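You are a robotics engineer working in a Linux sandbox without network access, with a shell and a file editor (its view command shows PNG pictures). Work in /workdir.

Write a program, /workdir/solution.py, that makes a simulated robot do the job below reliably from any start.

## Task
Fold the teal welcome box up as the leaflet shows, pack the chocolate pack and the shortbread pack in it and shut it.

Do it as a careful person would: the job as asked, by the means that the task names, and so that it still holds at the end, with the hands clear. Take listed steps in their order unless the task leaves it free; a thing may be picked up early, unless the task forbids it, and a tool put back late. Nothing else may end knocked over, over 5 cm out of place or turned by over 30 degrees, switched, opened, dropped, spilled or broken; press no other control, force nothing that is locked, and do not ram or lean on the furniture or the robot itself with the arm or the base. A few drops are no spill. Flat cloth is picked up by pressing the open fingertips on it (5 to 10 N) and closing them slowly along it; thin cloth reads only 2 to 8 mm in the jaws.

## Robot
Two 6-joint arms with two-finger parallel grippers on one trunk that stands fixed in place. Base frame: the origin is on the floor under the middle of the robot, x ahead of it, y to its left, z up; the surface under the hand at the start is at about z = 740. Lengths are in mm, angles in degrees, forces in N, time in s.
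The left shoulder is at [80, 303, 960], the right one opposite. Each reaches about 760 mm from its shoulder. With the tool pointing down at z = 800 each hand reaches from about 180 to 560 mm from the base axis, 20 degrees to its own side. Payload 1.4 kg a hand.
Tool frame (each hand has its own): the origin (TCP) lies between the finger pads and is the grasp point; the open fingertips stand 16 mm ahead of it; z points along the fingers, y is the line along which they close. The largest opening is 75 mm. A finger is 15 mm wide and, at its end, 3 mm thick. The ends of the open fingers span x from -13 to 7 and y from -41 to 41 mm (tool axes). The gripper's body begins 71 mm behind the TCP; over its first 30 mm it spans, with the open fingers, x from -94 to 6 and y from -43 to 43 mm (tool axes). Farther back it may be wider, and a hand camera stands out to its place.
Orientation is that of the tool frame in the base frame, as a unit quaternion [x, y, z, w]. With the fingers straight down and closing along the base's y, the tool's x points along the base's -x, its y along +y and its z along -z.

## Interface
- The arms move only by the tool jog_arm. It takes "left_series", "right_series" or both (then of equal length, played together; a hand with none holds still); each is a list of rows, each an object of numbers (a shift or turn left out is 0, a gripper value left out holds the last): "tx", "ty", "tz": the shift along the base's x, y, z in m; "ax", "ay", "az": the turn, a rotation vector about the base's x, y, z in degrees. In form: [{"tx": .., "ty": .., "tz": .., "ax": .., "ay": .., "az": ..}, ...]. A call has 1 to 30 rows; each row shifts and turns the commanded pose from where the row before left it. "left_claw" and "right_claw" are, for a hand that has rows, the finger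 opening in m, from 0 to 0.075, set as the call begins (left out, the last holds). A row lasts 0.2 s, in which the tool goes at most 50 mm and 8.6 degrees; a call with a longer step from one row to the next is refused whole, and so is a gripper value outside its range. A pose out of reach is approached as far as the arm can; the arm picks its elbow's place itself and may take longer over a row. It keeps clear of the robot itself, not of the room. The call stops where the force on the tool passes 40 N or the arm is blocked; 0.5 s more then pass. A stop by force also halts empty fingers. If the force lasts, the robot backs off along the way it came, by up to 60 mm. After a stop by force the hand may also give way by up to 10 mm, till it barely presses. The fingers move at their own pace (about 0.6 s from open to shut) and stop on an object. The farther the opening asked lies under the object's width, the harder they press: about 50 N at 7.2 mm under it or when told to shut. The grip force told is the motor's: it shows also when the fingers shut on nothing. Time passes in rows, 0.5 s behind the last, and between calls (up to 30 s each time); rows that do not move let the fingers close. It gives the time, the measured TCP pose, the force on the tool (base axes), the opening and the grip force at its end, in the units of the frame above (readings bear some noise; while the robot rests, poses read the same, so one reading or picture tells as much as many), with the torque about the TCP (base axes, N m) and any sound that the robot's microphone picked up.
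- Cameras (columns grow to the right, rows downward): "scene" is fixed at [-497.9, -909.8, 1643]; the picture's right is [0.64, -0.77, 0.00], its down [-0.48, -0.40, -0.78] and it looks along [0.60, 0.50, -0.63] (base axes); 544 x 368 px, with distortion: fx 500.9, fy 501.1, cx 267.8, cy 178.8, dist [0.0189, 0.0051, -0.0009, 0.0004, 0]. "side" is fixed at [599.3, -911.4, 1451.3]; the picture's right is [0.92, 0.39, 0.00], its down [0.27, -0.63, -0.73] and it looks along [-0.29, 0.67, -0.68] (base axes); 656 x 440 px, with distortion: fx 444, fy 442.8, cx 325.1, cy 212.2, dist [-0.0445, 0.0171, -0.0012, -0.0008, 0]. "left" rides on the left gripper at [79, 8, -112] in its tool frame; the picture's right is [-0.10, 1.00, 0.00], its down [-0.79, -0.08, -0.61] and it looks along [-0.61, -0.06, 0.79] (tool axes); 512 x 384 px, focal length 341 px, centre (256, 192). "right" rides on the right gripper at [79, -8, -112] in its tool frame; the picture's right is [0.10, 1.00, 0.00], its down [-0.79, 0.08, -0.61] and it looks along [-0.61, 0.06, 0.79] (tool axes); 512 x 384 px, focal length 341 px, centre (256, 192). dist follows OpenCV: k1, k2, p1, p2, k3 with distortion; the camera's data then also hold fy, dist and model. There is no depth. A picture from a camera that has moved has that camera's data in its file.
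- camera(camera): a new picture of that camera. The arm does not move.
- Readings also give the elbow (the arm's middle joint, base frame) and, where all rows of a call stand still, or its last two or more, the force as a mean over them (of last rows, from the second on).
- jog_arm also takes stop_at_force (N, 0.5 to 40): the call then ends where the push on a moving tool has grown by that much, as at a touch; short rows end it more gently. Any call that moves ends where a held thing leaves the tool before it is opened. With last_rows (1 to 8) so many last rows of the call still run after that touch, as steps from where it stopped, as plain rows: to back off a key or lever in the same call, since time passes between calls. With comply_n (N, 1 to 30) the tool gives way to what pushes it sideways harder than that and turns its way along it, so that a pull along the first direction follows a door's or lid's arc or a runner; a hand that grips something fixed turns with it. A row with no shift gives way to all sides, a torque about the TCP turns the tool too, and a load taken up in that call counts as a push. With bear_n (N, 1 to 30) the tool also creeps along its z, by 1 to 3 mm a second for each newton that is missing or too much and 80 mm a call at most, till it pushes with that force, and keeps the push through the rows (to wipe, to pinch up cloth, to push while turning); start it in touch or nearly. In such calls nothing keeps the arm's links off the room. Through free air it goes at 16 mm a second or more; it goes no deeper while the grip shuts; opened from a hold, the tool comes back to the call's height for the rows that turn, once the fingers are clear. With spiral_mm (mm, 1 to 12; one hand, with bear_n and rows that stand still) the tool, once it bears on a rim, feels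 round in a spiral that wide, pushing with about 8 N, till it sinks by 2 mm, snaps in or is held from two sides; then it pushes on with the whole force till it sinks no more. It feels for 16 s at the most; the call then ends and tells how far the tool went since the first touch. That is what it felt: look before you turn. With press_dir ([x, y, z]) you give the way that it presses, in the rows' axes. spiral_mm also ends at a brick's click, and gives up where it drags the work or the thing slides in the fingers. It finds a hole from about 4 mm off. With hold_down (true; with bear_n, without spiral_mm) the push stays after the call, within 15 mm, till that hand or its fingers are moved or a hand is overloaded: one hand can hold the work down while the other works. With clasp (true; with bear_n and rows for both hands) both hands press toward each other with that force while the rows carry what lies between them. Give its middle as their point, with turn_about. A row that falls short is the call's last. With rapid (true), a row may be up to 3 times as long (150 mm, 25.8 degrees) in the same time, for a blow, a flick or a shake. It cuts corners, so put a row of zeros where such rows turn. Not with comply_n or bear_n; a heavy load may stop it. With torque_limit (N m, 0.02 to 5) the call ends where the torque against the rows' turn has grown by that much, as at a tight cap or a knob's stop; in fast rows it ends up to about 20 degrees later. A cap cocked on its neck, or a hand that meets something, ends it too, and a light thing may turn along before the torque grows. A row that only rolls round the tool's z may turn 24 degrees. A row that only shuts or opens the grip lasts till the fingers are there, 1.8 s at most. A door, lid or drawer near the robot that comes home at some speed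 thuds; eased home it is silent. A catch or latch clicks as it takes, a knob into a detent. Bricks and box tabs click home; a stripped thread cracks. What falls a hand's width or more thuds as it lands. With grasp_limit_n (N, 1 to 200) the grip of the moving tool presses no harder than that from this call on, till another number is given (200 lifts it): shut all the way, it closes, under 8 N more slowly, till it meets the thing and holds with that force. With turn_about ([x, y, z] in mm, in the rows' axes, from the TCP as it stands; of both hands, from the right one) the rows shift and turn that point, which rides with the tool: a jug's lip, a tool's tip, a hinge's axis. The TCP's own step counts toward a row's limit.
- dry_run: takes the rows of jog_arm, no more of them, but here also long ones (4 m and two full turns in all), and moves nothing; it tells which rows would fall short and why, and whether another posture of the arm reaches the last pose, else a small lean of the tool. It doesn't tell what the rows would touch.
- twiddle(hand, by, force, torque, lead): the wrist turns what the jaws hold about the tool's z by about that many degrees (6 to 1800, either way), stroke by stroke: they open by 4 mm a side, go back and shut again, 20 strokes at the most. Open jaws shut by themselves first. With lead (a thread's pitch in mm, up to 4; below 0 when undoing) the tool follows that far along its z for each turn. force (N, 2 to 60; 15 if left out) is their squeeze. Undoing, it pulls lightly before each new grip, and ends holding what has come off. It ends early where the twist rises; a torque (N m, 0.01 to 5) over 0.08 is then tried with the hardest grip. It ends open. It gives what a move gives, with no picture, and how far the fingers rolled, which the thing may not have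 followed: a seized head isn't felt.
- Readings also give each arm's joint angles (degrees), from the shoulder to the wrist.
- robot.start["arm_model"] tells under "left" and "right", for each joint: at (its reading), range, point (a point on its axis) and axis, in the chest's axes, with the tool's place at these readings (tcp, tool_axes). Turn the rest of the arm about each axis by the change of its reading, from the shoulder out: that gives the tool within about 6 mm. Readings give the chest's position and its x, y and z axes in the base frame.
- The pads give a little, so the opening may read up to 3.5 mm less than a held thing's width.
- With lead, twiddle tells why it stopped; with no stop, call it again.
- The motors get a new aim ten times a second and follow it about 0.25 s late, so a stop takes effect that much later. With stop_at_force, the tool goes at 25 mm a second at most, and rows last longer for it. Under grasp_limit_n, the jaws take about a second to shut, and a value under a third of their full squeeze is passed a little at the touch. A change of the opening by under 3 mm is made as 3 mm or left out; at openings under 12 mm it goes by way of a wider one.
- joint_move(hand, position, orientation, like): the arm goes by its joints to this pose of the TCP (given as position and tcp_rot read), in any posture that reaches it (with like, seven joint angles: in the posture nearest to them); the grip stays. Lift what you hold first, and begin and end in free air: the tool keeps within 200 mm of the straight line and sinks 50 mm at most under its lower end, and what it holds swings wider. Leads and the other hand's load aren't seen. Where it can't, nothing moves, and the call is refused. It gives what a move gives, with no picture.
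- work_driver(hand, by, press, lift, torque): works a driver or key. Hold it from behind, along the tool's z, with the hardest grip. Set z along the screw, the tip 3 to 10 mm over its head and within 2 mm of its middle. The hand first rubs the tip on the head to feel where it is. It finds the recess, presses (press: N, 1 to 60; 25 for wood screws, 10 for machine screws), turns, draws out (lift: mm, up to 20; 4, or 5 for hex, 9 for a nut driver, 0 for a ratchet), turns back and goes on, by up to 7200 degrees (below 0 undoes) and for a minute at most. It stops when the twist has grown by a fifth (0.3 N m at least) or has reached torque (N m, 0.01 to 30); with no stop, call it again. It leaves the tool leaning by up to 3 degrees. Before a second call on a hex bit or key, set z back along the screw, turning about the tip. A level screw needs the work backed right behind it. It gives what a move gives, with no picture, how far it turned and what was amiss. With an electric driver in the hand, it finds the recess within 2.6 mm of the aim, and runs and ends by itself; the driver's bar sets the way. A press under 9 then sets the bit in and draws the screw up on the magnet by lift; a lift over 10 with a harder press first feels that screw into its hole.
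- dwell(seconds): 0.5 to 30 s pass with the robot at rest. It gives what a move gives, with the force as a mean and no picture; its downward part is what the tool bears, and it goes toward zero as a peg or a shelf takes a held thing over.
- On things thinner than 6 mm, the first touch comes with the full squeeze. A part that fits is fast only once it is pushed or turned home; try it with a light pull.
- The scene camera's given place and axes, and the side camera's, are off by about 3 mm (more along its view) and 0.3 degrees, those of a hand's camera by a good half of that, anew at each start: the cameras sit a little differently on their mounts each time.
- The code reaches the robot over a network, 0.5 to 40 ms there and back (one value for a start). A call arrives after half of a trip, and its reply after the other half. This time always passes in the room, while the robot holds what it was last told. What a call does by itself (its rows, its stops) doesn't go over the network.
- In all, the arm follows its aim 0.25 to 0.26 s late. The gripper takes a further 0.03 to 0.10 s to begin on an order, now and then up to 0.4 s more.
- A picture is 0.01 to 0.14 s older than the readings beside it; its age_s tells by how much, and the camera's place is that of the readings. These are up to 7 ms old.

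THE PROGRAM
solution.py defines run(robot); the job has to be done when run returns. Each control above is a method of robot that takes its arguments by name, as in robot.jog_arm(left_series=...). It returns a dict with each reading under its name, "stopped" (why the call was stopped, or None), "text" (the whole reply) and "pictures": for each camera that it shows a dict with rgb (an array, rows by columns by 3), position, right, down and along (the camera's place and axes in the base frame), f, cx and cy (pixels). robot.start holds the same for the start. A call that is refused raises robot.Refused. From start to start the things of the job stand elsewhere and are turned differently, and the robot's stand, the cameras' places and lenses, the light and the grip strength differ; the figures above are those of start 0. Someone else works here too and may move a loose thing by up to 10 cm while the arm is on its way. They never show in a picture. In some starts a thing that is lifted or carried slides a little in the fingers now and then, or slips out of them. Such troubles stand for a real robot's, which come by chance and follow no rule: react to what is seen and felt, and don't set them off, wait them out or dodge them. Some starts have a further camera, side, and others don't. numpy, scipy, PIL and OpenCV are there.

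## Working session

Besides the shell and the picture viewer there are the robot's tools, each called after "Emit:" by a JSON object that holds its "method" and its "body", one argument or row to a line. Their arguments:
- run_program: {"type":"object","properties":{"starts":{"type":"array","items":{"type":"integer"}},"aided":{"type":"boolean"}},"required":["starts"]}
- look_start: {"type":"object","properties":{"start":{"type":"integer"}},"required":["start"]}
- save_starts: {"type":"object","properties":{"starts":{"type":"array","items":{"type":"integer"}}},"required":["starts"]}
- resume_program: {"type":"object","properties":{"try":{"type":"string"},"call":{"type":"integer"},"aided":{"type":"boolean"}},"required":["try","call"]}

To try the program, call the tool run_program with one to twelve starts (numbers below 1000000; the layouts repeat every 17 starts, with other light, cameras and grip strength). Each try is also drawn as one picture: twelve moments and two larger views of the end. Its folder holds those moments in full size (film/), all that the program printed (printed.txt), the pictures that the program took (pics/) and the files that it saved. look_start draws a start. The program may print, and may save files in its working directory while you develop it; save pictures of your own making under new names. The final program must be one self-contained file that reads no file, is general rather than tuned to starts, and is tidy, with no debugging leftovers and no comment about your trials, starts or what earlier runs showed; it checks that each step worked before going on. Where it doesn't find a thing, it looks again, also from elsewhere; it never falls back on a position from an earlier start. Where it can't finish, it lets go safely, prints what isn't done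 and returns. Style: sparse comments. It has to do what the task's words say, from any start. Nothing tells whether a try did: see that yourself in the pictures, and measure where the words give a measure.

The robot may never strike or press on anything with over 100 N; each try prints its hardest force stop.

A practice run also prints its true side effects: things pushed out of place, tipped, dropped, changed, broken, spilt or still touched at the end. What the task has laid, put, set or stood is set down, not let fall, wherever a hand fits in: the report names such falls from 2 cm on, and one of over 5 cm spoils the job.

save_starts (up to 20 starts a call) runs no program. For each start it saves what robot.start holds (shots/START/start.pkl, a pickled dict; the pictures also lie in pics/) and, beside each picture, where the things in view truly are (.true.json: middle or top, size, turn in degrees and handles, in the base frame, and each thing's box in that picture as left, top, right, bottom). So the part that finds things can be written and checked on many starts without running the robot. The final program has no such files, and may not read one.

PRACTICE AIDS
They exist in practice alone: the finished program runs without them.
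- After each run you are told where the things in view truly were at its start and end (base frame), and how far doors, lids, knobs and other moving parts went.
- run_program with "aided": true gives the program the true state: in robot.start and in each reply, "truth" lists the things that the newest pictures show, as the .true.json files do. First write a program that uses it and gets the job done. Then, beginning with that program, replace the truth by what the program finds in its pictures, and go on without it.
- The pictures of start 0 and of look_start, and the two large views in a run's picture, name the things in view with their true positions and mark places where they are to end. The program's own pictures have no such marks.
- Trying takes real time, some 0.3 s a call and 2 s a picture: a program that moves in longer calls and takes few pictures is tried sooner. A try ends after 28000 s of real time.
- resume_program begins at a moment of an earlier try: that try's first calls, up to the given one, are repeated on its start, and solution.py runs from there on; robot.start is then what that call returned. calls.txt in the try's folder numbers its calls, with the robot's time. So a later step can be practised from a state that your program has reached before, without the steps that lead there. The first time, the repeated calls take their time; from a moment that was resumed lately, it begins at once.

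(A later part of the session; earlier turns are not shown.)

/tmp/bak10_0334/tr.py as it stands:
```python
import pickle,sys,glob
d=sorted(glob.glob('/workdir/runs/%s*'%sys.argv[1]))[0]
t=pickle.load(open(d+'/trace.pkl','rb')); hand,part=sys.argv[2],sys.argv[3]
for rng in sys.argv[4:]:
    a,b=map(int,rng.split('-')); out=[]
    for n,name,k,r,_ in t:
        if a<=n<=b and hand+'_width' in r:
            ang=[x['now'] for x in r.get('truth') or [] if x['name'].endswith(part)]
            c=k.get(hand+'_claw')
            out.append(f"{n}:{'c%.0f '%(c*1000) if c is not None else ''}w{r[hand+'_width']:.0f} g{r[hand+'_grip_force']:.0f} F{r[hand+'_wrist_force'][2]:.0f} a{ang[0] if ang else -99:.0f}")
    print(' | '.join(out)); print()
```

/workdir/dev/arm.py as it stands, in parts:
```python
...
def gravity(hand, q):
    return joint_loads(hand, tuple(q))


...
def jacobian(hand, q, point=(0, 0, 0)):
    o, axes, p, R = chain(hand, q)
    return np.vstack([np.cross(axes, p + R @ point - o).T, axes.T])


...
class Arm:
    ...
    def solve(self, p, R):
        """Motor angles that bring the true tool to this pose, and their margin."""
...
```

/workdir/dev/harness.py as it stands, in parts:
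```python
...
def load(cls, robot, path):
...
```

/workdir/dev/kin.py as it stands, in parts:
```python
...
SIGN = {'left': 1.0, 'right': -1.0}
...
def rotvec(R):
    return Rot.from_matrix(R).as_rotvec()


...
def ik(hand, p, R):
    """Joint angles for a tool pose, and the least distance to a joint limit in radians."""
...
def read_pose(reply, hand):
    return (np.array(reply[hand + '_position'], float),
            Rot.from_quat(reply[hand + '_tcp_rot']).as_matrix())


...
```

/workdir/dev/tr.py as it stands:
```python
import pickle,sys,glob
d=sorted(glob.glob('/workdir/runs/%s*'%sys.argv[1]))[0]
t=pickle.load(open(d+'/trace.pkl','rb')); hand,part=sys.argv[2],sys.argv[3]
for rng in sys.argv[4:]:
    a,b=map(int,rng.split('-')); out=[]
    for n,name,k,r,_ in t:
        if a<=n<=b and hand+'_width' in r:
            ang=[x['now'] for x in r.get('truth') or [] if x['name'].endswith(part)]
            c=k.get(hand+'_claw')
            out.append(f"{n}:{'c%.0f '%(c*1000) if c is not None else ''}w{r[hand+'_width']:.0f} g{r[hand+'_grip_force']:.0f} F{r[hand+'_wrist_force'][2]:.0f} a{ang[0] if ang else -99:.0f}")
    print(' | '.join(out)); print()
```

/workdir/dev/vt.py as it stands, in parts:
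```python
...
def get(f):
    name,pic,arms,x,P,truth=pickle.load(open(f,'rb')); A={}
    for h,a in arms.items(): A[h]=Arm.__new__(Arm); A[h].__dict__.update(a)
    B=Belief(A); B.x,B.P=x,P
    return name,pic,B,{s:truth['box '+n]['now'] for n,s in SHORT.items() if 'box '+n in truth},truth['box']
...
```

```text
truly, parts that move: teal welcome box right side turns from 90 (shut) to 0 (open) degrees: 0 at the start, 0 to 135.3 on the way, 89.6 at the end; teal welcome box front wall turns from 90 (shut) to 0 (open) degrees: -0 at the start, -0.3 to 91.9 on the way, 89.4 at the end; teal welcome box back wall turns from 90 (shut) to 0 (open) degrees: -0 at the start, -1.7 to 90.5 on the way, 87.6 at the end; teal welcome box right back ear turns from 90 (shut) to 0 (open) degrees: 0 at the start, -2.1 to 143.4 on the way, 89.4 at the end; teal welcome box right front ear turns from 90 (shut) to 0 (open) degrees: -0 at the start, -2.1 to 141.3 on the way, 89.6 at the end; teal welcome box wall top turns from 90 (shut) to 0 (open) degrees: -0 at the start, -0.2 to 90.2 on the way, 87.2 at the end; teal welcome box left side turns from 90 (shut) to 0 (open) degrees: 0 at the start, 0 to 138.7 on the way, 89.6 at the end; teal welcome box inner wall turns from 90 (shut) to 0 (open) degrees: 0 at the start, -1.1 to 122.9 on the way, 91.9 at the end

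start 1714: the program ran to its end; ended at 1904 s after 923 calls; force stops 0; side effects: none; picture: runs/091_start1714/film.png
truly, at the start (base frame, mm): teal welcome box middle [410.0, -302.0, 741.0], turned 161.0 degrees; chocolate pack middle [430.0, 10.0, 749.0], turned -146.0 degrees; teal welcome box inside top [410.0, -303.0, 743.0], turned 161.0 degrees; shortbread pack middle [392.0, 146.0, 750.0], turned -55.0 degrees; teal welcome box right side middle [300.0, -264.0, 741.0], turned to 0.0 degrees (shut 90.0, open 0.0); teal welcome box right front ear middle [335.0, -163.0, 741.0], turned to -0.0 degrees (shut 90.0, open 0.0); teal welcome box front wall middle [445.0, -201.0, 741.0], turned to -0.0 degrees (shut 90.0, open 0.0); teal welcome box right back ear middle [267.0, -365.0, 741.0], turned to 0.0 degrees (shut 90.0, open 0.0); teal welcome box wall top middle [454.0, -175.0, 741.0], turned to -0.0 degrees (shut 90.0, open 0.0); teal welcome box inner wall middle [463.0, -149.0, 741.0], turned to 0.0 degrees (shut 90.0, open 0.0); teal welcome box back wall middle [376.0, -402.0, 741.0], turned to -0.0 degrees (shut 90.0, open 0.0); teal welcome box left side middle [520.0, -339.0, 741.0], turned to 0.0 degrees (shut 90.0, open 0.0); teal welcome box left front ear middle [555.0, -238.0, 741.0], turned to -0.0 degrees (shut 90.0, open 0.0); teal welcome box right lid wing middle [242.0, -467.0, 741.0], turned to 0.0 degrees (shut 90.0, open 0.0); teal welcome box lid middle [344.0, -498.0, 741.0], turned to 0.0 degrees (shut 90.0, open 0.0); teal welcome box left back ear middle [486.0, -439.0, 741.0], turned to 0.0 degrees (shut 90.0, open 0.0)
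truly, at the end (base frame, mm): teal welcome box middle [403.0, 2.0, 741.0], turned -171.0 degrees; chocolate pack middle [439.0, 6.0, 752.0], turned 99.0 degrees; shortbread pack middle [368.0, -7.0, 753.0], turned -80.0 degrees; teal welcome box right back ear middle [351.0, -85.0, 766.0], turned to 89.5 degrees (shut 90.0, open 0.0); teal welcome box back wall middle [415.0, -80.0, 766.0], turned to 87.6 degrees (shut 90.0, open 0.0); teal welcome box lid middle [404.0, -5.0, 787.0], turned to 94.9 degrees (shut 90.0, open 0.0); teal welcome box left back ear middle [478.0, -66.0, 766.0], turned to 89.4 degrees (shut 90.0, open 0.0); teal welcome box right lid wing middle [317.0, -16.0, 768.0], turned to 87.9 degrees (shut 90.0, open 0.0); teal welcome box right side middle [312.0, -12.0, 766.0], turned to 89.7 degrees (shut 90.0, open 0.0); teal welcome box left lid wing middle [488.0, 11.0, 768.0], turned to 92.9 degrees (shut 90.0, open 0.0); teal welcome box left side middle [493.0, 16.0, 766.0], turned to 89.7 degrees (shut 90.0, open 0.0); teal welcome box wall top middle [391.0, 80.0, 791.0], turned to 87.6 degrees (shut 90.0, open 0.0); teal welcome box lid flap middle [392.0, 71.0, 764.0], turned to 84.8 degrees (shut 90.0, open 0.0); teal welcome box inner wall middle [391.0, 76.0, 767.0], turned to 91.6 degrees (shut 90.0, open 0.0); teal welcome box right front ear middle [329.0, 70.0, 766.0], turned to 89.6 degrees (shut 90.0, open 0.0); teal welcome box front wall middle [390.0, 83.0, 766.0], turned to 89.4 degrees (shut 90.0, open 0.0)
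truly, parts that move: teal welcome box right side turns from 90 (shut) to 0 (open) degrees: 0 at the start, 0 to 134.9 on the way, 89.7 at the end; teal welcome box right front ear turns from 90 (shut) to 0 (open) degrees: -0 at the start, -1.3 to 141.3 on the way, 89.6 at the end; teal welcome box front wall turns from 90 (shut) to 0 (open) degrees: -0 at the start, -0.2 to 91.7 on the way, 89.4 at the end; teal welcome box right back ear turns from 90 (shut) to 0 (open) degrees: 0 at the start, -2.2 to 141.2 on the way, 89.5 at the end; teal welcome box wall top turns from 90 (shut) to 0 (open) degrees: -0 at the start, -0.2 to 89.3 on the way, 87.6 at the end; teal welcome box inner wall turns from 90 (shut) to 0 (open) degrees: 0 at the start, -0.1 to 124.4 on the way, 91.6 at the end; teal welcome box back wall turns from 90 (shut) to 0 (open) degrees: -0 at the start, -1.9 to 88.1 on the way, 87.6 at the end; teal welcome box left side turns from 90 (shut) to 0 (open) degrees: 0 at the start, 0 to 138.8 on the way, 89.7 at the end

start 1715: the program ran to its end; ended at 1343 s after 718 calls; force stops 1, the hardest at 40 N; side effects: gift right side is still touched; picture: runs/091_start1715/film.png
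truly, at the start (base frame, mm): teal welcome box middle [398.0, -181.0, 741.0], turned -164.0 degrees; chocolate pack middle [500.0, 55.0, 749.0], turned -134.0 degrees; teal welcome box inside top [399.0, -182.0, 743.0], turned -164.0 degrees; shortbread pack middle [298.0, 82.0, 750.0], turned -49.0 degrees; teal welcome box right side middle [287.0, -212.0, 741.0], turned to 0.0 degrees (shut 90.0, open 0.0); teal welcome box right back ear middle [315.0, -314.0, 741.0], turned to 0.0 degrees (shut 90.0, open 0.0); teal welcome box back wall middle [427.0, -283.0, 741.0], turned to -0.0 degrees (shut 90.0, open 0.0); teal welcome box right front ear middle [258.0, -108.0, 741.0], turned to -0.0 degrees (shut 90.0, open 0.0); teal welcome box front wall middle [370.0, -78.0, 741.0], turned to -0.0 degrees (shut 90.0, open 0.0); teal welcome box wall top middle [363.0, -51.0, 741.0], turned to -0.0 degrees (shut 90.0, open 0.0); teal welcome box inner wall middle [355.0, -25.0, 741.0], turned to 0.0 degrees (shut 90.0, open 0.0); teal welcome box left side middle [510.0, -150.0, 741.0], turned to 0.0 degrees (shut 90.0, open 0.0); teal welcome box right lid wing middle [353.0, -412.0, 741.0], turned to 0.0 degrees (shut 90.0, open 0.0); teal welcome box lid middle [454.0, -380.0, 741.0], turned to 0.0 degrees (shut 90.0, open 0.0); teal welcome box left back ear middle [539.0, -251.0, 741.0], turned to 0.0 degrees (shut 90.0, open 0.0); teal welcome box left front ear middle [481.0, -46.0, 741.0], turned to -0.0 degrees (shut 90.0, open 0.0)
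truly, at the end (base frame, mm): teal welcome box middle [440.0, -32.0, 743.0], turned 179.0 degrees; chocolate pack middle [489.0, 323.0, 749.0], turned 0.0 degrees; teal welcome box inside top [440.0, -34.0, 744.0], turned 179.0 degrees; shortbread pack middle [350.0, 323.0, 750.0], turned 0.0 degrees; teal welcome box right side middle [350.0, -31.0, 769.0], turned to 92.1 degrees (shut 90.0, open 0.0); teal welcome box right front ear middle [380.0, 50.0, 767.0], turned to 83.2 degrees (shut 90.0, open 0.0); teal welcome box right back ear middle [377.0, -113.0, 767.0], turned to 83.4 degrees (shut 90.0, open 0.0); teal welcome box front wall middle [442.0, 74.0, 743.0], turned to 0.0 degrees (shut 90.0, open 0.0); teal welcome box back wall middle [439.0, -139.0, 743.0], turned to 0.0 degrees (shut 90.0, open 0.0); teal welcome box wall top middle [442.0, 102.0, 743.0], turned to 5.2 degrees (shut 90.0, open 0.0); teal welcome box left front ear middle [512.0, 51.0, 773.0], turned to 77.5 degrees (shut 90.0, open 0.0); teal welcome box inner wall middle [442.0, 129.0, 748.0], turned to 6.2 degrees (shut 90.0, open 0.0); teal welcome box left back ear middle [511.0, -114.0, 772.0], turned to 83.9 degrees (shut 90.0, open 0.0); teal welcome box left side middle [539.0, -33.0, 765.0], turned to 75.1 degrees (shut 90.0, open 0.0); teal welcome box right lid wing middle [332.0, -242.0, 745.0], turned to 0.4 degrees (shut 90.0, open 0.0); teal welcome box lid middle [438.0, -240.0, 743.0], turned to -0.1 degrees (shut 90.0, open 0.0)
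truly, parts that move: teal welcome box right side turns from 90 (shut) to 0 (open) degrees: 0 at the start, 0 to 126.8 on the way, 92.1 at the end; teal welcome box right back ear turns from 90 (shut) to 0 (open) degrees: 0 at the start, -0.5 to 142.2 on the way, 83.4 at the end; teal welcome box back wall turns from 90 (shut) to 0 (open) degrees: -0 at the start, -1.4 to 3.3 on the way, 0 at the end; teal welcome box right front ear turns from 90 (shut) to 0 (open) degrees: -0 at the start, -0.3 to 141.9 on the way, 83.2 at the end; teal welcome box front wall turns from 90 (shut) to 0 (open) degrees: -0 at the start, -8.1 to 0.7 on the way, 0 at the end; teal welcome box wall top turns from 90 (shut) to 0 (open) degrees: -0 at the start, -0.2 to 21.3 on the way, 5.2 at the end; teal welcome box inner wall turns from 90 (shut) to 0 (open) degrees: 0 at the start, 0 to 25 on the way, 6.2 at the end; teal welcome box left side turns from 90 (shut) to 0 (open) degrees: 0 at the start, 0 to 129.6 on the way, 75.1 at the end

start 1716: the program ran to its end; ended at 1917 s after 992 calls; force stops 0; side effects: none; picture: runs/091_start1716/film.png
truly, at the start (base frame, mm): teal welcome box middle [403.0, -239.0, 741.0], turned -162.0 degrees; chocolate pack middle [327.0, -1.0, 749.0], turned -12.0 degrees; teal welcome box inside top [403.0, -240.0, 743.0], turned -162.0 degrees; shortbread pack middle [451.0, 173.0, 750.0], turned 132.0 degrees; teal welcome box right side middle [292.0, -275.0, 741.0], turned to 0.0 degrees (shut 90.0, open 0.0); teal welcome box right front ear middle [259.0, -172.0, 741.0], turned to -0.0 degrees (shut 90.0, open 0.0); teal welcome box front wall middle [370.0, -137.0, 741.0], turned to -0.0 degrees (shut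 90.0, open 0.0); teal welcome box wall top middle [361.0, -111.0, 741.0], turned to -0.0 degrees (shut 90.0, open 0.0); teal welcome box inner wall middle [353.0, -85.0, 741.0], turned to 0.0 degrees (shut 90.0, open 0.0); teal welcome box right back ear middle [325.0, -375.0, 741.0], turned to 0.0 degrees (shut 90.0, open 0.0); teal welcome box back wall middle [436.0, -340.0, 741.0], turned to -0.0 degrees (shut 90.0, open 0.0); teal welcome box left side middle [513.0, -203.0, 741.0], turned to 0.0 degrees (shut 90.0, open 0.0); teal welcome box left front ear middle [480.0, -100.0, 741.0], turned to -0.0 degrees (shut 90.0, open 0.0); teal welcome box left back ear middle [546.0, -303.0, 741.0], turned to 0.0 degrees (shut 90.0, open 0.0); teal welcome box right lid wing middle [367.0, -471.0, 741.0], turned to 0.0 degrees (shut 90.0, open 0.0); teal welcome box lid middle [467.0, -436.0, 741.0], turned to 0.0 degrees (shut 90.0, open 0.0)
truly, at the end (base frame, mm): teal welcome box middle [399.0, 10.0, 741.0], turned -171.0 degrees; chocolate pack middle [435.0, 13.0, 752.0], turned -81.0 degrees; teal welcome box inside top [400.0, 8.0, 743.0], turned -171.0 degrees; shortbread pack middle [362.0, 2.0, 753.0], turned 99.0 degrees; teal welcome box right back ear middle [348.0, -77.0, 766.0], turned to 90.1 degrees (shut 90.0, open 0.0); teal welcome box back wall middle [412.0, -71.0, 766.0], turned to 88.0 degrees (shut 90.0, open 0.0); teal welcome box right lid wing middle [313.0, -8.0, 768.0], turned to 87.9 degrees (shut 90.0, open 0.0); teal welcome box lid middle [400.0, 3.0, 787.0], turned to 94.4 degrees (shut 90.0, open 0.0); teal welcome box right side middle [309.0, -4.0, 766.0], turned to 89.6 degrees (shut 90.0, open 0.0); teal welcome box left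 back ear middle [475.0, -57.0, 766.0], turned to 89.9 degrees (shut 90.0, open 0.0); teal welcome box wall top middle [387.0, 88.0, 791.0], turned to 87.3 degrees (shut 90.0, open 0.0); teal welcome box right front ear middle [325.0, 78.0, 766.0], turned to 89.6 degrees (shut 90.0, open 0.0); teal welcome box left lid wing middle [486.0, 19.0, 768.0], turned to 91.0 degrees (shut 90.0, open 0.0); teal welcome box lid flap middle [388.0, 79.0, 764.0], turned to 85.4 degrees (shut 90.0, open 0.0); teal welcome box left side middle [490.0, 24.0, 766.0], turned to 89.6 degrees (shut 90.0, open 0.0); teal welcome box inner wall middle [388.0, 84.0, 767.0], turned to 91.9 degrees (shut 90.0, open 0.0)
truly, parts that move: teal welcome box right side turns from 90 (shut) to 0 (open) degrees: 0 at the start, 0 to 127.4 on the way, 89.6 at the end; teal welcome box right front ear turns from 90 (shut) to 0 (open) degrees: -0 at the start, -0.1 to 141.8 on the way, 89.6 at the end; teal welcome box front wall turns from 90 (shut) to 0 (open) degrees: -0 at the start, -0.2 to 91.4 on the way, 89.4 at the end; teal welcome box wall top turns from 90 (shut) to 0 (open) degrees: -0 at the start, -1.7 to 89 on the way, 87.3 at the end; teal welcome box inner wall turns from 90 (shut) to 0 (open) degrees: 0 at the start, -0.1 to 124.8 on the way, 91.9 at the end; teal welcome box right back ear turns from 90 (shut) to 0 (open) degrees: 0 at the start, -0.9 to 140.8 on the way, 90.1 at the end; teal welcome box back wall turns from 90 (shut) to 0 (open) degrees: -0 at the start, -1.7 to 88.4 on the way, 88 at the end; teal welcome box left side turns from 90 (shut) to 0 (open) degrees: 0 at the start, 0 to 139.7 on the way, 89.6 at the end

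start 1701: the program ran to its end; ended at 2672 s after 1377 calls; force stops 3, the hardest at 40 N; side effects: none; picture: runs/091_start1701/film.png
truly, at the start (base frame, mm): teal welcome box middle [432.0, -22.0, 741.0], turned -169.0 degrees; chocolate pack middle [491.0, 357.0, 749.0], turned 123.0 degrees; teal welcome box inside top [432.0, -24.0, 743.0], turned -169.0 degrees; shortbread pack middle [310.0, 301.0, 750.0], turned -127.0 degrees; teal welcome box right lid wing middle [369.0, -250.0, 741.0], turned to 0.0 degrees (shut 90.0, open 0.0); teal welcome box lid flap middle [492.0, -320.0, 741.0], turned to 0.0 degrees (shut 90.0, open 0.0); teal welcome box inner wall middle [400.0, 136.0, 741.0], turned to 0.0 degrees (shut 90.0, open 0.0); teal welcome box wall top middle [405.0, 109.0, 741.0], turned to -0.0 degrees (shut 90.0, open 0.0); teal welcome box lid middle [473.0, -226.0, 741.0], turned to 0.0 degrees (shut 90.0, open 0.0); teal welcome box right back ear middle [339.0, -149.0, 741.0], turned to 0.0 degrees (shut 90.0, open 0.0); teal welcome box front wall middle [411.0, 82.0, 741.0], turned to -0.0 degrees (shut 90.0, open 0.0); teal welcome box left front ear middle [524.0, 106.0, 741.0], turned to -0.0 degrees (shut 90.0, open 0.0); teal welcome box right front ear middle [297.0, 60.0, 741.0], turned to -0.0 degrees (shut 90.0, open 0.0); teal welcome box back wall middle [453.0, -127.0, 741.0], turned to -0.0 degrees (shut 90.0, open 0.0); teal welcome box left lid wing middle [577.0, -208.0, 741.0], turned to 0.0 degrees (shut 90.0, open 0.0); teal welcome box right side middle [318.0, -45.0, 741.0], turned to 0.0 degrees (shut 90.0, open 0.0)
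truly, at the end (base frame, mm): teal welcome box middle [398.0, 4.0, 741.0], turned -171.0 degrees; chocolate pack middle [435.0, 9.0, 752.0], turned 99.0 degrees; teal welcome box inside top [399.0, 3.0, 743.0], turned -171.0 degrees; shortbread pack middle [365.0, -4.0, 753.0], turned 99.0 degrees; teal welcome box right lid wing middle [313.0, -14.0, 768.0], turned to 88.3 degrees (shut 90.0, open 0.0); teal welcome box right side middle [308.0, -10.0, 766.0], turned to 89.7 degrees (shut 90.0, open 0.0); teal welcome box lid middle [399.0, -3.0, 787.0], turned to 94.9 degrees (shut 90.0, open 0.0); teal welcome box right back ear middle [347.0, -83.0, 766.0], turned to 89.6 degrees (shut 90.0, open 0.0); teal welcome box right front ear middle [325.0, 72.0, 766.0], turned to 89.6 degrees (shut 90.0, open 0.0); teal welcome box wall top middle [386.0, 82.0, 791.0], turned to 87.4 degrees (shut 90.0, open 0.0); teal welcome box inner wall middle [387.0, 78.0, 767.0], turned to 92.1 degrees (shut 90.0, open 0.0); teal welcome box lid flap middle [387.0, 74.0, 764.0], turned to 84.3 degrees (shut 90.0, open 0.0); teal welcome box back wall middle [411.0, -77.0, 766.0], turned to 87.6 degrees (shut 90.0, open 0.0); teal welcome box front wall middle [386.0, 85.0, 766.0], turned to 89.4 degrees (shut 90.0, open 0.0); teal welcome box left back ear middle [474.0, -63.0, 766.0], turned to 89.6 degrees (shut 90.0, open 0.0); teal welcome box left front ear middle [448.0, 91.0, 766.0], turned to 89.6 degrees (shut 90.0, open 0.0)
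truly, parts that move: teal welcome box right lid wing turns from 90 (shut) to 0 (open) degrees: 0 at the start, 0 to 149.7 on the way, 88.3 at the end; teal welcome box lid flap turns from 90 (shut) to 0 (open) degrees: 0 at the start, -0.5 to 108.1 on the way, 84.3 at the end; teal welcome box inner wall turns from 90 (shut) to 0 (open) degrees: 0 at the start, 0 to 125.6 on the way, 92.1 at the end; teal welcome box wall top turns from 90 (shut) to 0 (open) degrees: -0 at the start, -0.3 to 88.6 on the way, 87.4 at the end; teal welcome box lid turns from 90 (shut) to 0 (open) degrees: 0 at the start, -8.9 to 94.9 on the way, 94.9 at the end; teal welcome box right back ear turns from 90 (shut) to 0 (open) degrees: 0 at the start, -1 to 141.6 on the way, 89.6 at the end; teal welcome box front wall turns from 90 (shut) to 0 (open) degrees: -0 at the start, -0.7 to 91.3 on the way, 89.4 at the end; teal welcome box left front ear turns from 90 (shut) to 0 (open) degrees: -0 at the start, -6.7 to 131.7 on the way, 89.6 at the end
```

```bash
cd /workdir; for s in 1701 1706 1707 1708 1709 1710 1711 1712 1713 1714 1715 1716; do echo "== $s"; grep -E "TROUBLE|LOOP|END|^cpu|Error|withdraw" runs/091_start$s/log.txt | sed 's/; the commanded.*//; s/(the readings are from after the stop)//' | cut -c1-150; done
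```

```text
== 1701
202 TROUBLE  stopped in row 2 (left hand): the force on the tool passed its limit at 40 N  T 365,-21 y-179 
652 TROUBLE  stopped in row 5 (left hand): the force on the tool passed its limit at 40 N  T 398,-20 y180 
679 TROUBLE  stopped in row 5 (left hand): the force on the tool passed its limit at 40 N  T 398,-20 y180 
854 TROUBLE  the front was missed T 435,-23 y-175 fear+=82 front=38 top=45 inner=70
931 TROUBLE  the right hand has no free way to [ 290. -400.  990.] T 390,4 y-160 
1013 TROUBLE  the back is not to be seen T 402,30 y160 z755 t10 
1132 TROUBLE  stopped in row 1 (right hand): the arm was blocked (hand on something outside) T 401,8 y174 z746 t3 wing-=134
cpu 283 calls 1377 time 2672.4
== 1706
138 TROUBLE  stopped in row 1 (right hand): the force on the tool passed its limit at 40 N  T 377,-27 y179 side-=4
204 TROUBLE  stopped in row 1 (right hand): the arm was blocked (hand on something outside) T 367,-27 y180 side-=53
276 TROUBLE  stopped in row 1 (right hand): the force on the tool passed its limit at 40 N  T 436,-23 y180 side+=39
660 TROUBLE  stopped in row 4 (left hand): the arm was blocked (hand on something outside) T 407,7 y-167 z744 t2 fear+=88
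993 TROUBLE  the fingers have slipped off the front wall T 412,6 y-172 
1073 TROUBLE  no hand can turn the front ear- T 401,-21 y-180 
1124 TROUBLE  no hand can turn the front ear- T 404,-23 y-180 
1175 TROUBLE  no hand can turn the front ear- T 402,-21 y-180 
1180 TROUBLE  no hand can turn the front ear- T 402,-21 y-180 
END no hand can turn the front ear-
cpu 269 calls 1180 time 2387.8
== 1707
cpu 195 calls 968 time 1933.6
== 1708
153 TROUBLE  stopped in row 1 (right hand): the arm was blocked (hand on something outside) T 366,-25 y-179 
189 TROUBLE  stopped in row 1 (right hand): the arm was blocked T 365,-24 y-179 side-=58
232 TROUBLE  stopped in row 4 (right hand): the force on the tool passed its limit at 40 N  T 427,18 y180 
252 TROUBLE  stopped in row 1 (left hand): the arm was blocked (hand on something outside) T 430,17 y179 side-=108
273 TROUBLE  stopped in row 3 (right hand): the force on the tool passed its limit at 40 N  T 432,19 y-180 
293 TROUBLE  stopped in row 1 (left hand): the arm was blocked (hand on something outside) T 435,19 y180 side-=109
315 TROUBLE  stopped in row 3 (left hand): the force on the tool passed its limit at 40 N  T 437,15 y-179 
338 TROUBLE  stopped in row 4 (left hand): the force on the tool passed its limit at 40 N  T 444,12 y-179 side+=3
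345 TROUBLE  no hand can bend the side- T 447,11 y-179 
END no hand can bend the side-
cpu 63 calls 345 time 605.1
== 1709
480 TROUBLE  stopped in row 5 (left hand): the force on the tool passed its limit at 40 N  T 391,-32 y180 
522 TROUBLE  stopped in row 1 (right hand): the force on the tool passed its limit at 40 N  T 432,-17 y179 side+=92
722 TROUBLE  stopped in row 5 (left hand): the arm was blocked (hand on something outside) T 391,12 y-167 fear+=92 fear-=87 top=57 inner=64
795 TROUBLE  the right hand has no free way to [ 290. -400.  990.] T 428,67 y157 
1239 LOOP  front T 375,18 y-161 
cpu 271 calls 1239 time 2320.9
== 1710
179 TROUBLE  stopped in row 1 (right hand): the arm was blocked (hand on something outside) T 361,-26 y180 side-=45
cpu 209 calls 1029 time 2068.7
== 1711
cpu 205 calls 1042 time 2059.8
== 1712
68 TROUBLE  stopped in row 4 (left hand): the held thing left the tool T 464,-208 y-153 
193 TROUBLE  stopped in row 1 (right hand): the arm was blocked (hand on something outside) T 367,-29 y-178 
255 TROUBLE  stopped in row 1 (right hand): the arm was blocked T 353,-29 y-178 side-=56
464 TROUBLE  stopped in row 1 (right hand): the force on the tool passed its limit at 40 N  T 433,-22 y180 side+=92
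cpu 227 calls 1254 time 2390.9
== 1713
178 TROUBLE  stopped in row 1 (right hand): the arm was blocked (hand on something outside) T 371,-27 y179 side-=29
cpu 213 calls 1034 time 2139.8
== 1714
cpu 191 calls 923 time 1903.8
== 1715
171 TROUBLE  stopped in row 1 (left hand): the arm was blocked T 366,-40 y-177 side-=47
202 TROUBLE  stopped in row 1 (right hand): the arm was blocked (hand on something outside) T 365,-40 y-177 side-=53
276 TROUBLE  stopped in row 4 (right hand): the force on the tool passed its limit at 40 N  T 422,-7 y178 
372 TROUBLE  stopped in row 1 (right hand): the arm was blocked (hand on something outside) T 428,-18 y179 side-=115
468 TROUBLE  stopped in row 1 (right hand): the arm was blocked (hand on something outside) T 373,-28 y180 side-=121
503 TROUBLE  stopped in row 1 (left hand): the held thing left the tool T 432,-25 y179 z744 t2 side+=105 fear+=31 bear+=-0 front=-8 top=5 back=2
528 TROUBLE  stopped in row 1 (left hand): the held thing left the tool T 442,-28 y177 z743 t1 side+=102 fear+=28 front=-5 top=2
654 TROUBLE  stopped (left hand): the held thing left the tool T 391,-28 y-180 
718 TROUBLE  stopped in row 1 (left hand): the held thing left the tool T 440,-32 y179 z743 t1 side+=92
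END stopped in row 1 (left hand): the held thing left the tool
cpu 121 calls 718 time 1342.7
== 1716
219 TROUBLE  stopped in row 1 (right hand): the arm was blocked (hand on something outside) T 367,-34 y-178 side-=55
221 withdraw  stopped (right hand): the held thing left the tool T 367,-34 y-178 
cpu 190 calls 992 time 1916.5
```

```bash
cd /workdir; dev/G 091_start1708 150 '^look|checkpoint|short|sight|shut tip|stage|hook|clamp|down ' | sed -n 8,110p
```

```text
76 drag [(('left', 60, 10, 180), (-157.0), -7, 1), (('right', -60, 25, 90), (302.0), -11, 1)] 451,-61 y-155 
95 bend the side- ('right', 1, -25, 35, 48, 10) None 1 370,-25 y-179 
100 bear -5.0 in -14.2 5.3 out 51.3 -0.3 w 62.7 g 0.1 F 14 370,-25 y-179 
101 bear -5.0 in -18.4 3.6 out 47.0 -2.9 w 62.7 g 0.3 F 18 370,-25 y-179 
102 bear -5.0 in -18.9 3.0 out 46.5 -3.6 w 62.7 g 0.3 F 23 370,-25 y-179 
103 bear -5.0 in -12.9 4.2 out 48.3 -1.6 w 58.5 g 0.4 F 21 370,-25 y-179 
104 bear -4.2 in -18.0 2.9 out 46.3 -3.4 w 61.6 g 0.1 F 22 370,-25 y-179 
105 bear -4.2 in -13.8 3.2 out 47.5 -2.3 w 58.5 g 0.0 F 20 370,-25 y-179 
106 bear -3.4 in -18.4 2.2 out 46.0 -3.2 w 61.6 g 0.1 F 23 370,-25 y-179 
107 bear -3.4 in -13.2 3.0 out 48.1 -1.7 w 58.5 g 0.1 F 20 370,-25 y-179 
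108 bear -2.6 in -18.3 1.2 out 46.1 -3.5 w 61.6 g 0.2 F 22 370,-25 y-179 
109 bear -2.6 in -13.3 2.4 out 48.5 -1.7 w 58.9 g 0.5 F 19 370,-25 y-179 
110 bear -1.8 in -18.7 0.3 out 46.1 -3.3 w 61.9 g 0.2 F 21 370,-25 y-179 
111 bear -1.8 in -14.7 2.1 out 47.5 -1.5 w 59.3 g 3.4 F 19 372,-25 y-179 
112 bear -1.0 in -16.9 0.4 out 45.3 -3.2 w 59.3 g 3.5 F 24 372,-25 y-179 
113 bear -1.0 in -13.8 1.4 out 47.2 -1.9 w 58.1 g 10.0 F 22 372,-25 y-179 
114 bear -0.2 in -14.1 -0.2 out 46.9 -2.7 w 58.1 g 8.9 F 26 372,-25 y-179 
115 bear -0.2 in -11.0 1.0 out 47.1 -1.4 w 55.1 g 12.7 F 23 371,-25 y-179 
116 roll 16 in -13.9 -0.6 out 41.6 13.7 w 54.3 g 7.7 F 22 371,-25 y-179 side-=21
117 roll 20 in -14.1 -0.6 out 40.0 17.5 w 54.0 g 6.0 F 20 371,-25 y-179 side-=26
118 closed in -11.8 -0.6 out 37.7 16.5 w 49.4 g 0.0 F 21 369,-25 y-179 side-=7
119 held in -11.7 -0.6 out 37.8 16.6 w 49.4 g 0.0 F 20 369,-25 y-179 
 seen side- 6 true 7 in 2
125 bend the side- ('right', 1, -25, 35, 48, 10) None 1 368,-25 y-179 
129 bear -5.0 in -12.0 5.4 out 52.7 -0.2 w 61.9 g 0.0 F 14 368,-25 y-179 
130 bear -5.0 in -16.2 3.8 out 48.4 -2.6 w 61.9 g 0.1 F 20 368,-25 y-179 
131 bear -5.0 in -17.1 3.2 out 47.4 -3.4 w 61.9 g 0.2 F 22 368,-25 y-179 
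132 bear -5.0 in -12.2 4.4 out 49.8 -1.9 w 59.3 g 0.4 F 21 368,-25 y-179 
133 bear -4.2 in -17.3 2.9 out 47.3 -3.2 w 61.9 g 0.1 F 22 368,-25 y-179 
134 bear -4.2 in -12.2 3.5 out 49.8 -1.8 w 59.3 g 0.2 F 20 368,-25 y-179 
135 bear -3.4 in -17.7 1.8 out 47.0 -3.4 w 61.9 g 0.0 F 22 368,-25 y-179 
136 bear -3.4 in -12.5 2.7 out 49.7 -1.8 w 59.3 g 0.3 F 19 368,-25 y-179 
137 bear -2.6 in -17.8 1.3 out 47.4 -3.4 w 62.3 g 0.0 F 23 368,-25 y-179 
138 bear -2.6 in -12.6 2.2 out 49.6 -1.7 w 59.3 g 0.4 F 20 369,-25 y-179 
139 bear -1.8 in -18.0 0.8 out 47.2 -2.9 w 62.3 g 0.5 F 21 368,-25 y-179 
140 bear -1.8 in -13.9 1.8 out 47.9 -1.7 w 58.9 g 2.8 F 20 370,-25 y-179 
141 bear -1.0 in -15.9 0.4 out 45.9 -3.0 w 58.9 g 2.5 F 25 370,-25 y-179 
142 bear -1.0 in -12.7 1.5 out 47.6 -1.8 w 57.4 g 9.7 F 21 370,-25 y-179 
143 bear -0.2 in -13.1 -0.2 out 47.3 -2.7 w 57.4 g 9.6 F 25 370,-25 y-179 
144 bear -0.2 in -11.2 0.2 out 46.5 -2.1 w 54.7 g 14.2 F 22 370,-25 y-179 
145 roll 16 in -13.5 -0.4 out 41.8 13.4 w 54.0 g 8.0 F 22 370,-25 y-179 side-=27
146 roll 20 in -13.5 -0.6 out 40.2 17.4 w 53.6 g 5.2 F 20 370,-25 y-179 side-=33
147 closed in -11.1 -0.6 out 38.8 16.6 w 49.8 g 1.1 F 20 367,-25 y-179 side-=28
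148 roll 24 in -11.2 -0.7 out 37.4 20.0 w 49.8 g 1.1 F 20 367,-25 y-179 side-=32
149 closed in -9.4 -0.7 out 37.2 19.8 w 47.9 g 6.4 F 18 367,-25 y-179 
150 roll 28 in -9.4 -1.2 out 35.2 22.6 w 47.5 g 5.5 F 19 367,-25 y-179 side-=36
151 closed in -6.0 0.4 out 35.7 23.1 w 44.5 g 4.4 F 17 366,-25 y-179 
152 roll 32 in -7.3 -0.5 out 32.9 24.9 w 44.5 g 4.1 F 18 366,-25 y-179 side-=38
 ! 153 jog_arm stopped in row 1 (right hand): the arm was blocked (hand on something outside)
153 TROUBLE stopped in row 1 (right hand): the arm was blocked (hand on something outside) 366,-25 y-179 
 seen side- 16 true 16 in 2
160 bend the side- ('right', 1, -25, 35, 48, 10) None 1 365,-25 y-179 
164 bear -5.0 in -12.5 5.2 out 50.3 0.0 w 60.0 g 0.1 F 14 365,-25 y-179 
165 bear -5.0 in -17.1 3.4 out 45.6 -2.6 w 60.0 g 0.0 F 21 365,-25 y-179 
166 bear -5.0 in -17.6 3.0 out 45.1 -3.3 w 60.0 g 0.1 F 24 365,-25 y-179 
167 bear -5.0 in -12.9 4.0 out 46.8 -1.8 w 57.0 g 0.1 F 21 365,-25 y-179 
168 bear -4.2 in -18.1 2.9 out 44.6 -3.0 w 60.0 g 0.0 F 24 365,-25 y-179 
169 bear -4.2 in -13.0 3.6 out 46.8 -1.5 w 57.0 g 0.1 F 20 365,-25 y-179 
170 bear -3.4 in -18.2 2.1 out 44.6 -3.1 w 60.0 g 0.0 F 23 365,-25 y-179 
171 bear -3.4 in -13.0 2.8 out 46.8 -1.5 w 57.0 g 0.3 F 21 365,-25 y-179 
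172 bear -2.6 in -18.0 1.3 out 44.8 -3.0 w 60.0 g 0.1 F 22 365,-25 y-179 
173 bear -2.6 in -12.9 2.2 out 46.9 -1.7 w 57.0 g 0.4 F 19 367,-24 y-179 
174 bear -1.8 in -18.3 0.5 out 44.6 -3.2 w 60.0 g 0.2 F 22 366,-24 y-179 
175 bear -1.8 in -15.0 1.9 out 46.0 -1.5 w 58.1 g 6.3 F 20 367,-24 y-179 
176 bear -1.0 in -16.6 0.2 out 44.4 -3.1 w 58.1 g 6.2 F 26 367,-24 y-179 
177 bear -1.0 in -13.6 0.8 out 45.2 -2.4 w 55.9 g 9.9 F 22 367,-24 y-179 
178 bear -0.2 in -13.5 -0.2 out 45.4 -2.4 w 55.9 g 9.9 F 26 367,-24 y-179 
179 bear -0.2 in -10.0 0.9 out 45.7 -1.2 w 52.8 g 10.8 F 23 366,-24 y-179 
180 bear 0.6 in -11.2 -0.1 out 44.5 -1.7 w 52.8 g 10.3 F 27 366,-24 y-179 side-=18
181 bear 0.6 in -8.6 0.2 out 44.2 -1.2 w 49.8 g 11.7 F 24 366,-24 y-179 
182 roll 16 in -10.7 -0.3 out 39.3 12.5 w 48.6 g 6.0 F 21 366,-24 y-179 side-=37
183 closed in -8.5 -0.4 out 38.9 12.2 w 46.0 g 7.3 F 20 365,-24 y-179 
184 roll 20 in -9.0 -0.7 out 37.4 15.1 w 46.0 g 6.1 F 20 365,-24 y-179 side-=41
185 closed in -7.0 -0.2 out 37.3 15.6 w 44.1 g 13.9 F 20 365,-24 y-179 
186 roll 24 in -7.1 -0.5 out 36.0 18.4 w 44.1 g 13.4 F 19 365,-24 y-179 side-=45
187 roll 28 in -7.1 -0.7 out 34.7 21.0 w 44.1 g 12.6 F 19 365,-24 y-179 side-=49
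188 roll 32 in -7.0 -1.0 out 32.7 23.6 w 43.7 g 11.6 F 19 365,-24 y-179 side-=53
 ! 189 jog_arm stopped in row 1 (right hand): the arm was blocked
189 TROUBLE stopped in row 1 (right hand): the arm was blocked 365,-24 y-179 side-=58
 seen side- 27 true 28 in 2
196 take hold of the side- ('right', 1, -45, 0, {'side-': 130}) None 1 365,-24 y-179 
 seen side- 76 true 76 in 4
210 move the box ('right', -1, -45, 0, {'place': array([428. , -20. , 3.1])}) None 0.02 369,-24 y-178 
218 bend the side+ ('right', -1, 35, 0, 40, 10) None 1 419,14 y-180 
222 bear -5.0 in -13.0 6.1 out 51.7 1.0 w 61.9 g 1.1 F 14 419,14 y-180 
223 bear -5.0 in -14.0 5.2 out 51.1 0.3 w 62.3 g 1.6 F 21 419,14 y-180 
224 bear -5.0 in -14.4 4.7 out 50.7 -0.0 w 62.3 g 1.6 F 27 419,14 y-180 
225 bear -5.0 in -11.3 4.0 out 51.2 -0.3 w 59.7 g 0.5 F 30 419,14 y-180 
226 bear -4.2 in -15.3 4.1 out 50.3 -0.1 w 62.7 g 1.8 F 25 419,14 y-180 
227 bear -4.2 in -11.0 3.5 out 50.8 -0.2 w 58.9 g 1.4 F 28 418,15 y-180 
228 bear -3.4 in -15.0 3.3 out 50.2 -0.1 w 62.3 g 1.9 F 26 419,15 y-180 
229 bear -3.4 in -12.9 3.1 out 50.0 -0.1 w 60.0 g 4.4 F 29 418,15 y-180 
230 bear -2.6 in -12.8 2.4 out 50.1 -0.2 w 60.0 g 3.4 F 25 418,15 y-180 
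231 bear -2.6 in -11.7 2.5 out 50.1 -0.3 w 58.9 g 14.0 F 29 418,15 y-180 
 ! 232 jog_arm stopped in row 4 (right hand): the force on the tool passed its limit at 40 N 
232 TROUBLE stopped in row 4 (right hand): the force on the tool passed its limit at 40 N  427,18 y180 
 seen side+ 1 true 1 in 2
239 bend the side- ('left', 1, 25, -35, 30, 32) None 0.32 428,18 y180 
 ! 252 jog_arm stopped in row 1 (left hand): the arm was blocked (hand on something outside)
252 TROUBLE stopped in row 1 (left hand): the arm was blocked (hand on something outside) 430,17 y179 side-=108
 seen side- 76 true 76 in 2
259 bend the side+ ('right', -1, 35, 0, 40, 10) None 0.98 424,16 y-180 
263 bear -5.0 in -14.3 5.6 out 51.2 0.5 w 62.7 g 0.4 F 15 424,16 y-180 
```

```bash
cd /workdir; cat /tmp/tr.py; cat > /tmp/blk.py <<'E'
import pickle, glob, sys, numpy as np
sys.path.insert(0,'/workdir/dev')
from kin import *
np.set_printoptions(precision=1, suppress=True, linewidth=200)
for f in sorted(glob.glob('/workdir/runs/091_*/trace.pkl')):
    tr = pickle.load(open(f,'rb'))
    for i,(n,name,k,r,st) in enumerate(tr):
        s = r.get('stopped')
        if s and ('blocked' in s or 'force' in s):
            h = 'left' if 'left hand' in s else 'right'
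            out=[]
            for j in (i-2,i-1,i):
                n2,name2,k2,r2,st2 = tr[j]
                if h+'_position' not in r2: continue
                p,R = read_pose(r2,h); c = st2[h][0]
                out.append(f"d{np.linalg.norm(c[0]-p):.0f}/{np.degrees(np.linalg.norm(rotvec(c[1]@R.T))):.0f} F{np.array(r2[h+'_wrist_force']).round(0)}")
            rows = k.get(h+'_series',[])
            step = max([np.linalg.norm([x.get('tx',0),x.get('ty',0),x.get('tz',0)])*1000 for x in rows] or [0])
            print(f[-14:-10], n, h[0], 'blk' if 'blocked' in s else 'frc', len(rows), f'{step:.0f}', k.get(h+'_claw') and round(k.get(h+'_claw')*1000), ' | '.join(out))
E
python3 /tmp/blk.py
```

```text
import pickle,sys,numpy as np
np.set_printoptions(precision=1,suppress=True,linewidth=200)
T=pickle.load(open(f'/workdir/runs/{sys.argv[1]}/trace.pkl','rb'))
for n,name,k,r,a in T:
    if int(sys.argv[2])<=n<=int(sys.argv[3]):
        h=sys.argv[4]
        rows=k.get(h+'_series',[])
        print(n,name,len(rows),'sum',np.array([[x.get(c,0)*(1000 if c[0]=='t' else 1) for c in ('tx','ty','tz','ax','ay','az')] for x in rows]).sum(0) if rows else '',r.get(h+'_position'),r.get(h+'_joint angles'),r.get(h+'_wrist_force'),r.get(h+'_grip_force'))
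1701 202 l frc 2 9 50 d107/19 F[-4.  4. 15.] | d114/17 F[10. -1. 20.] | d115/19 F[-1.  1.  4.]
1701 652 l frc 5 6 None d10/2 F[1. 1. 6.] | d10/2 F[-5.  4.  5.] | d11/3 F[-2.  1.  4.]
1701 679 l frc 5 6 None d9/2 F[1. 2. 7.] | d10/2 F[-3.  4.  6.] | d12/2 F[-1. -0.  4.]
1701 1132 r blk 1 0 12 d110/21 F[ 2. -1. 16.] | d112/21 F[ 3. -1. 16.] | d123/24 F[ 2.  1. -2.]
1706 138 r frc 1 0 53 d110/19 F[-2. -4. 18.] | d118/19 F[ 7. -0. 19.] | d126/20 F[-0. -0.  3.]
1706 204 r blk 1 1 None d118/20 F[ 6.  2. 17.] | d118/21 F[ 5.  1. 16.] | d127/22 F[0. 1. 3.]
1706 276 r frc 1 0 49 d60/9 F[-10.  -1.  22.] | d62/9 F[-10.  -2.  22.] | d65/9 F[ 2. -1.  3.]
1706 660 l blk 5 10 None d86/5 F[ 8.  4. 33.] | d85/5 F[ 9.  4. 32.] | d115/7 F[ 1. -0.  4.]
1708 153 r blk 1 0 40 d117/20 F[ 3. -2. 17.] | d117/20 F[ 3. -1. 18.] | d126/22 F[ 1. -0.  0.]
1708 189 r blk 1 1 None d116/19 F[ 3. -1. 19.] | d116/19 F[ 2. -1. 19.] | d125/21 F[0. 0. 2.]
1708 232 r frc 5 12 None d72/12 F[-13.  -7.  25.] | d75/12 F[-4. -4. 29.] | d63/18 F[ 3.  3. -0.]
1708 252 l blk 1 10 None d119/20 F[-0.  4. 21.] | d119/20 F[ 0.  5. 21.] | d126/22 F[-0.  1.  0.]
1708 273 r frc 4 15 None d79/14 F[-11.  -6.  25.] | d81/13 F[-3. -3. 29.] | d63/17 F[4. 3. 0.]
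1708 293 l blk 1 10 None d118/19 F[-1.  3. 20.] | d119/20 F[ 0.  3. 22.] | d126/21 F[1. 0. 0.]
1708 315 l frc 4 12 None d63/11 F[-12.   5.  24.] | d68/12 F[-6.  4. 26.] | d57/17 F[ 4. -2.  0.]
1708 338 l frc 5 12 None d62/11 F[-14.   4.  23.] | d67/11 F[-3.  2. 26.] | d58/17 F[2. 1. 2.]
1709 480 l frc 5 6 None d6/3 F[3. 1. 6.] | d8/2 F[-3.  4.  5.] | d11/2 F[ 0. -1.  1.]
1709 522 r frc 1 26 None d74/11 F[-8. -1. 24.] | d73/11 F[-7. -1. 22.] | d78/9 F[8. 2. 1.]
1709 722 l blk 5 10 None d91/7 F[ 8.  3. 30.] | d92/8 F[ 9.  2. 30.] | d119/8 F[ 4. -0.  3.]
1710 179 r blk 1 1 None d117/20 F[ 6.  2. 16.] | d117/20 F[ 7.  3. 16.] | d126/22 F[-1. -0.  3.]
1712 193 r blk 1 0 43 d116/19 F[ 4. -0. 18.] | d116/19 F[ 7.  0. 18.] | d125/21 F[-0.  1.  3.]
1712 255 r blk 1 1 None d118/20 F[ 7.  1. 16.] | d118/20 F[ 7.  1. 16.] | d126/22 F[0. 1. 2.]
1712 464 r frc 1 25 None d72/11 F[-10.  -0.  24.] | d72/11 F[-8. -1. 23.] | d77/11 F[9. 2. 0.]
1713 178 r blk 1 8 54 d111/19 F[ 1. -1. 16.] | d112/20 F[ 2.  0. 16.] | d121/22 F[ 0. -1.  2.]
1715 171 l blk 1 1 None d117/19 F[ 5. -1. 17.] | d117/20 F[ 4. -0. 16.] | d126/22 F[-1.  1.  3.]
1715 202 r blk 1 2 None d116/19 F[ 5. -1. 17.] | d117/20 F[ 5. -0. 17.] | d126/22 F[0. 0. 3.]
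1715 276 r frc 4 17 None d76/15 F[-9. -4. 23.] | d80/15 F[-5. -3. 27.] | d60/14 F[ 4.  4. -1.]
1715 372 r blk 1 3 None d115/19 F[ 1. -1. 17.] | d116/19 F[ 2. -1. 17.] | d123/21 F[ 1. -0.  1.]
1715 468 r blk 1 4 None d113/19 F[ 1. -0. 17.] | d113/19 F[ 1. -0. 16.] | d123/21 F[-1.  1.  3.]
1716 219 r blk 1 2 None d120/20 F[ 5.  2. 17.] | d120/21 F[ 5.  0. 17.] | d130/23 F[-1. -3.  3.]
```

```bash
cd /workdir; cat > /tmp/frc.py <<'E'
import pickle, glob, sys, numpy as np
sys.path.insert(0,'/workdir/dev')
from arm import *
np.set_printoptions(precision=2, suppress=True, linewidth=200)
for s in (1708,1706,1715,1707):
    tr = pickle.load(open(f'/workdir/runs/091_start{s}/trace.pkl','rb'))
    for h in SIGN:
        X=[];Y=[];D=[];L=[];Js=[];W=[]
        for i,(n,name,k,r,st) in enumerate(tr):
            if h+'_position' not in r or r.get('stopped') or not st[h][2] or name!='jog_arm' or h+'_series' not in k: continue
            p,R = read_pose(r,h); q=ik(h,p,R)[0]; c=st[h][0]; b=ik(h,*c)[0]-q
            J=jacobian(h,q); J[:3]/=1000
            w=np.r_[r[h+'_wrist_force'],r[h+'_torque']]
            X.append(b);Y.append(J.T@w);D.append(np.linalg.norm(c[0]-p));L.append(gravity(h,q));Js.append(J);W.append(w)
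        X,Y,L,W=map(np.array,(X,Y,L,W))
        out=[];P=np.zeros_like(Y)
        for j in range(6):
            A=np.c_[X[:,j],np.ones(len(X)),L[:,j]]
            c=np.linalg.lstsq(A,Y[:,j],rcond=None)[0]; P[:,j]=A@c; out.append(f'{c[0]:.1f},{c[1]:.2f},{c[2]:.2f}±{(Y[:,j]-A@c).std():.2f}')
        F=np.array([np.linalg.solve(J.T,t) for J,t in zip(Js,P)])
        print(s,h,' '.join(out),'Ferr',(F-W)[:,:3].std(0),'maxD',np.sort(D)[-3:].round(),'maxF',np.sort(np.linalg.norm(W[:,:3],axis=1))[-3:].round())
E
python3 /tmp/frc.py
```

```text
1708 left -72.2,0.03,0.00±0.51 -68.7,-0.72,0.03±1.74 -80.7,0.02,0.02±0.99 -4.6,0.13,-0.45±1.25 -9.2,-0.04,-0.39±0.27 -8.9,0.00,0.00±0.15 Ferr [7.55 2.78 2.01] maxD [120. 120. 121.] maxF [27. 27. 28.]
1708 right -69.2,0.12,0.00±0.68 -81.1,-1.72,0.21±1.79 -85.1,0.60,-0.07±1.02 -8.8,0.33,-0.88±1.39 -10.0,-0.06,-0.25±0.30 -11.7,-0.03,0.00±0.19 Ferr [10.07  3.39  2.53] maxD [117. 117. 117.] maxF [30. 30. 30.]
1706 left -73.7,-0.00,0.00±0.60 -56.9,-1.99,0.18±1.67 -88.6,1.73,-0.31±1.16 -1.4,0.49,-1.20±1.39 -9.6,0.01,-0.38±0.28 -10.5,-0.01,0.00±0.18 Ferr [5.84 4.63 2.82] maxD [100. 106. 108.] maxF [31. 32. 34.]
1706 right -13.2,-0.01,0.00±0.95 -62.9,-0.33,-0.00±2.09 -61.0,-0.44,0.01±1.82 -6.7,0.37,-0.96±1.43 -7.9,-0.02,-0.81±0.41 -9.3,0.02,-0.00±0.22 Ferr [7.95 5.57 3.42] maxD [118. 120. 122.] maxF [27. 27. 28.]
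1715 left -81.1,-0.12,0.00±0.70 -66.3,-1.21,0.11±1.79 -87.2,0.35,-0.05±0.99 -6.2,0.50,-1.08±1.42 -10.1,0.01,-0.52±0.32 -11.0,-0.05,0.00±0.19 Ferr [8.77 4.47 2.03] maxD [117. 117. 117.] maxF [27. 27. 28.]
1715 right -66.1,0.08,0.00±0.82 -60.0,-1.24,0.07±2.45 -79.4,0.97,-0.25±1.10 -9.3,0.23,-0.78±1.29 -8.8,0.00,-0.64±0.33 -2.9,0.01,-0.00±0.27 Ferr [13.92  3.22  3.17] maxD [117. 117. 118.] maxF [27. 28. 28.]
1707 left -8.5,0.15,0.00±0.89 -54.2,-2.42,0.22±1.77 -56.8,-0.00,0.06±1.55 -5.3,0.41,-0.85±1.39 -7.8,0.02,-0.72±0.33 -1.1,0.02,0.00±0.26 Ferr [8.05 2.91 3.86] maxD [ 94. 100. 130.] maxF [31. 31. 31.]
1707 right -12.7,-0.07,0.00±1.03 -63.7,0.03,-0.05±2.29 -59.9,-0.23,0.05±2.01 -4.9,0.31,-1.10±1.61 -7.0,-0.06,-0.95±0.45 -8.0,0.02,-0.00±0.27 Ferr [7.91 5.59 4.1 ] maxD [116. 116. 117.] maxF [27. 27. 28.]
```

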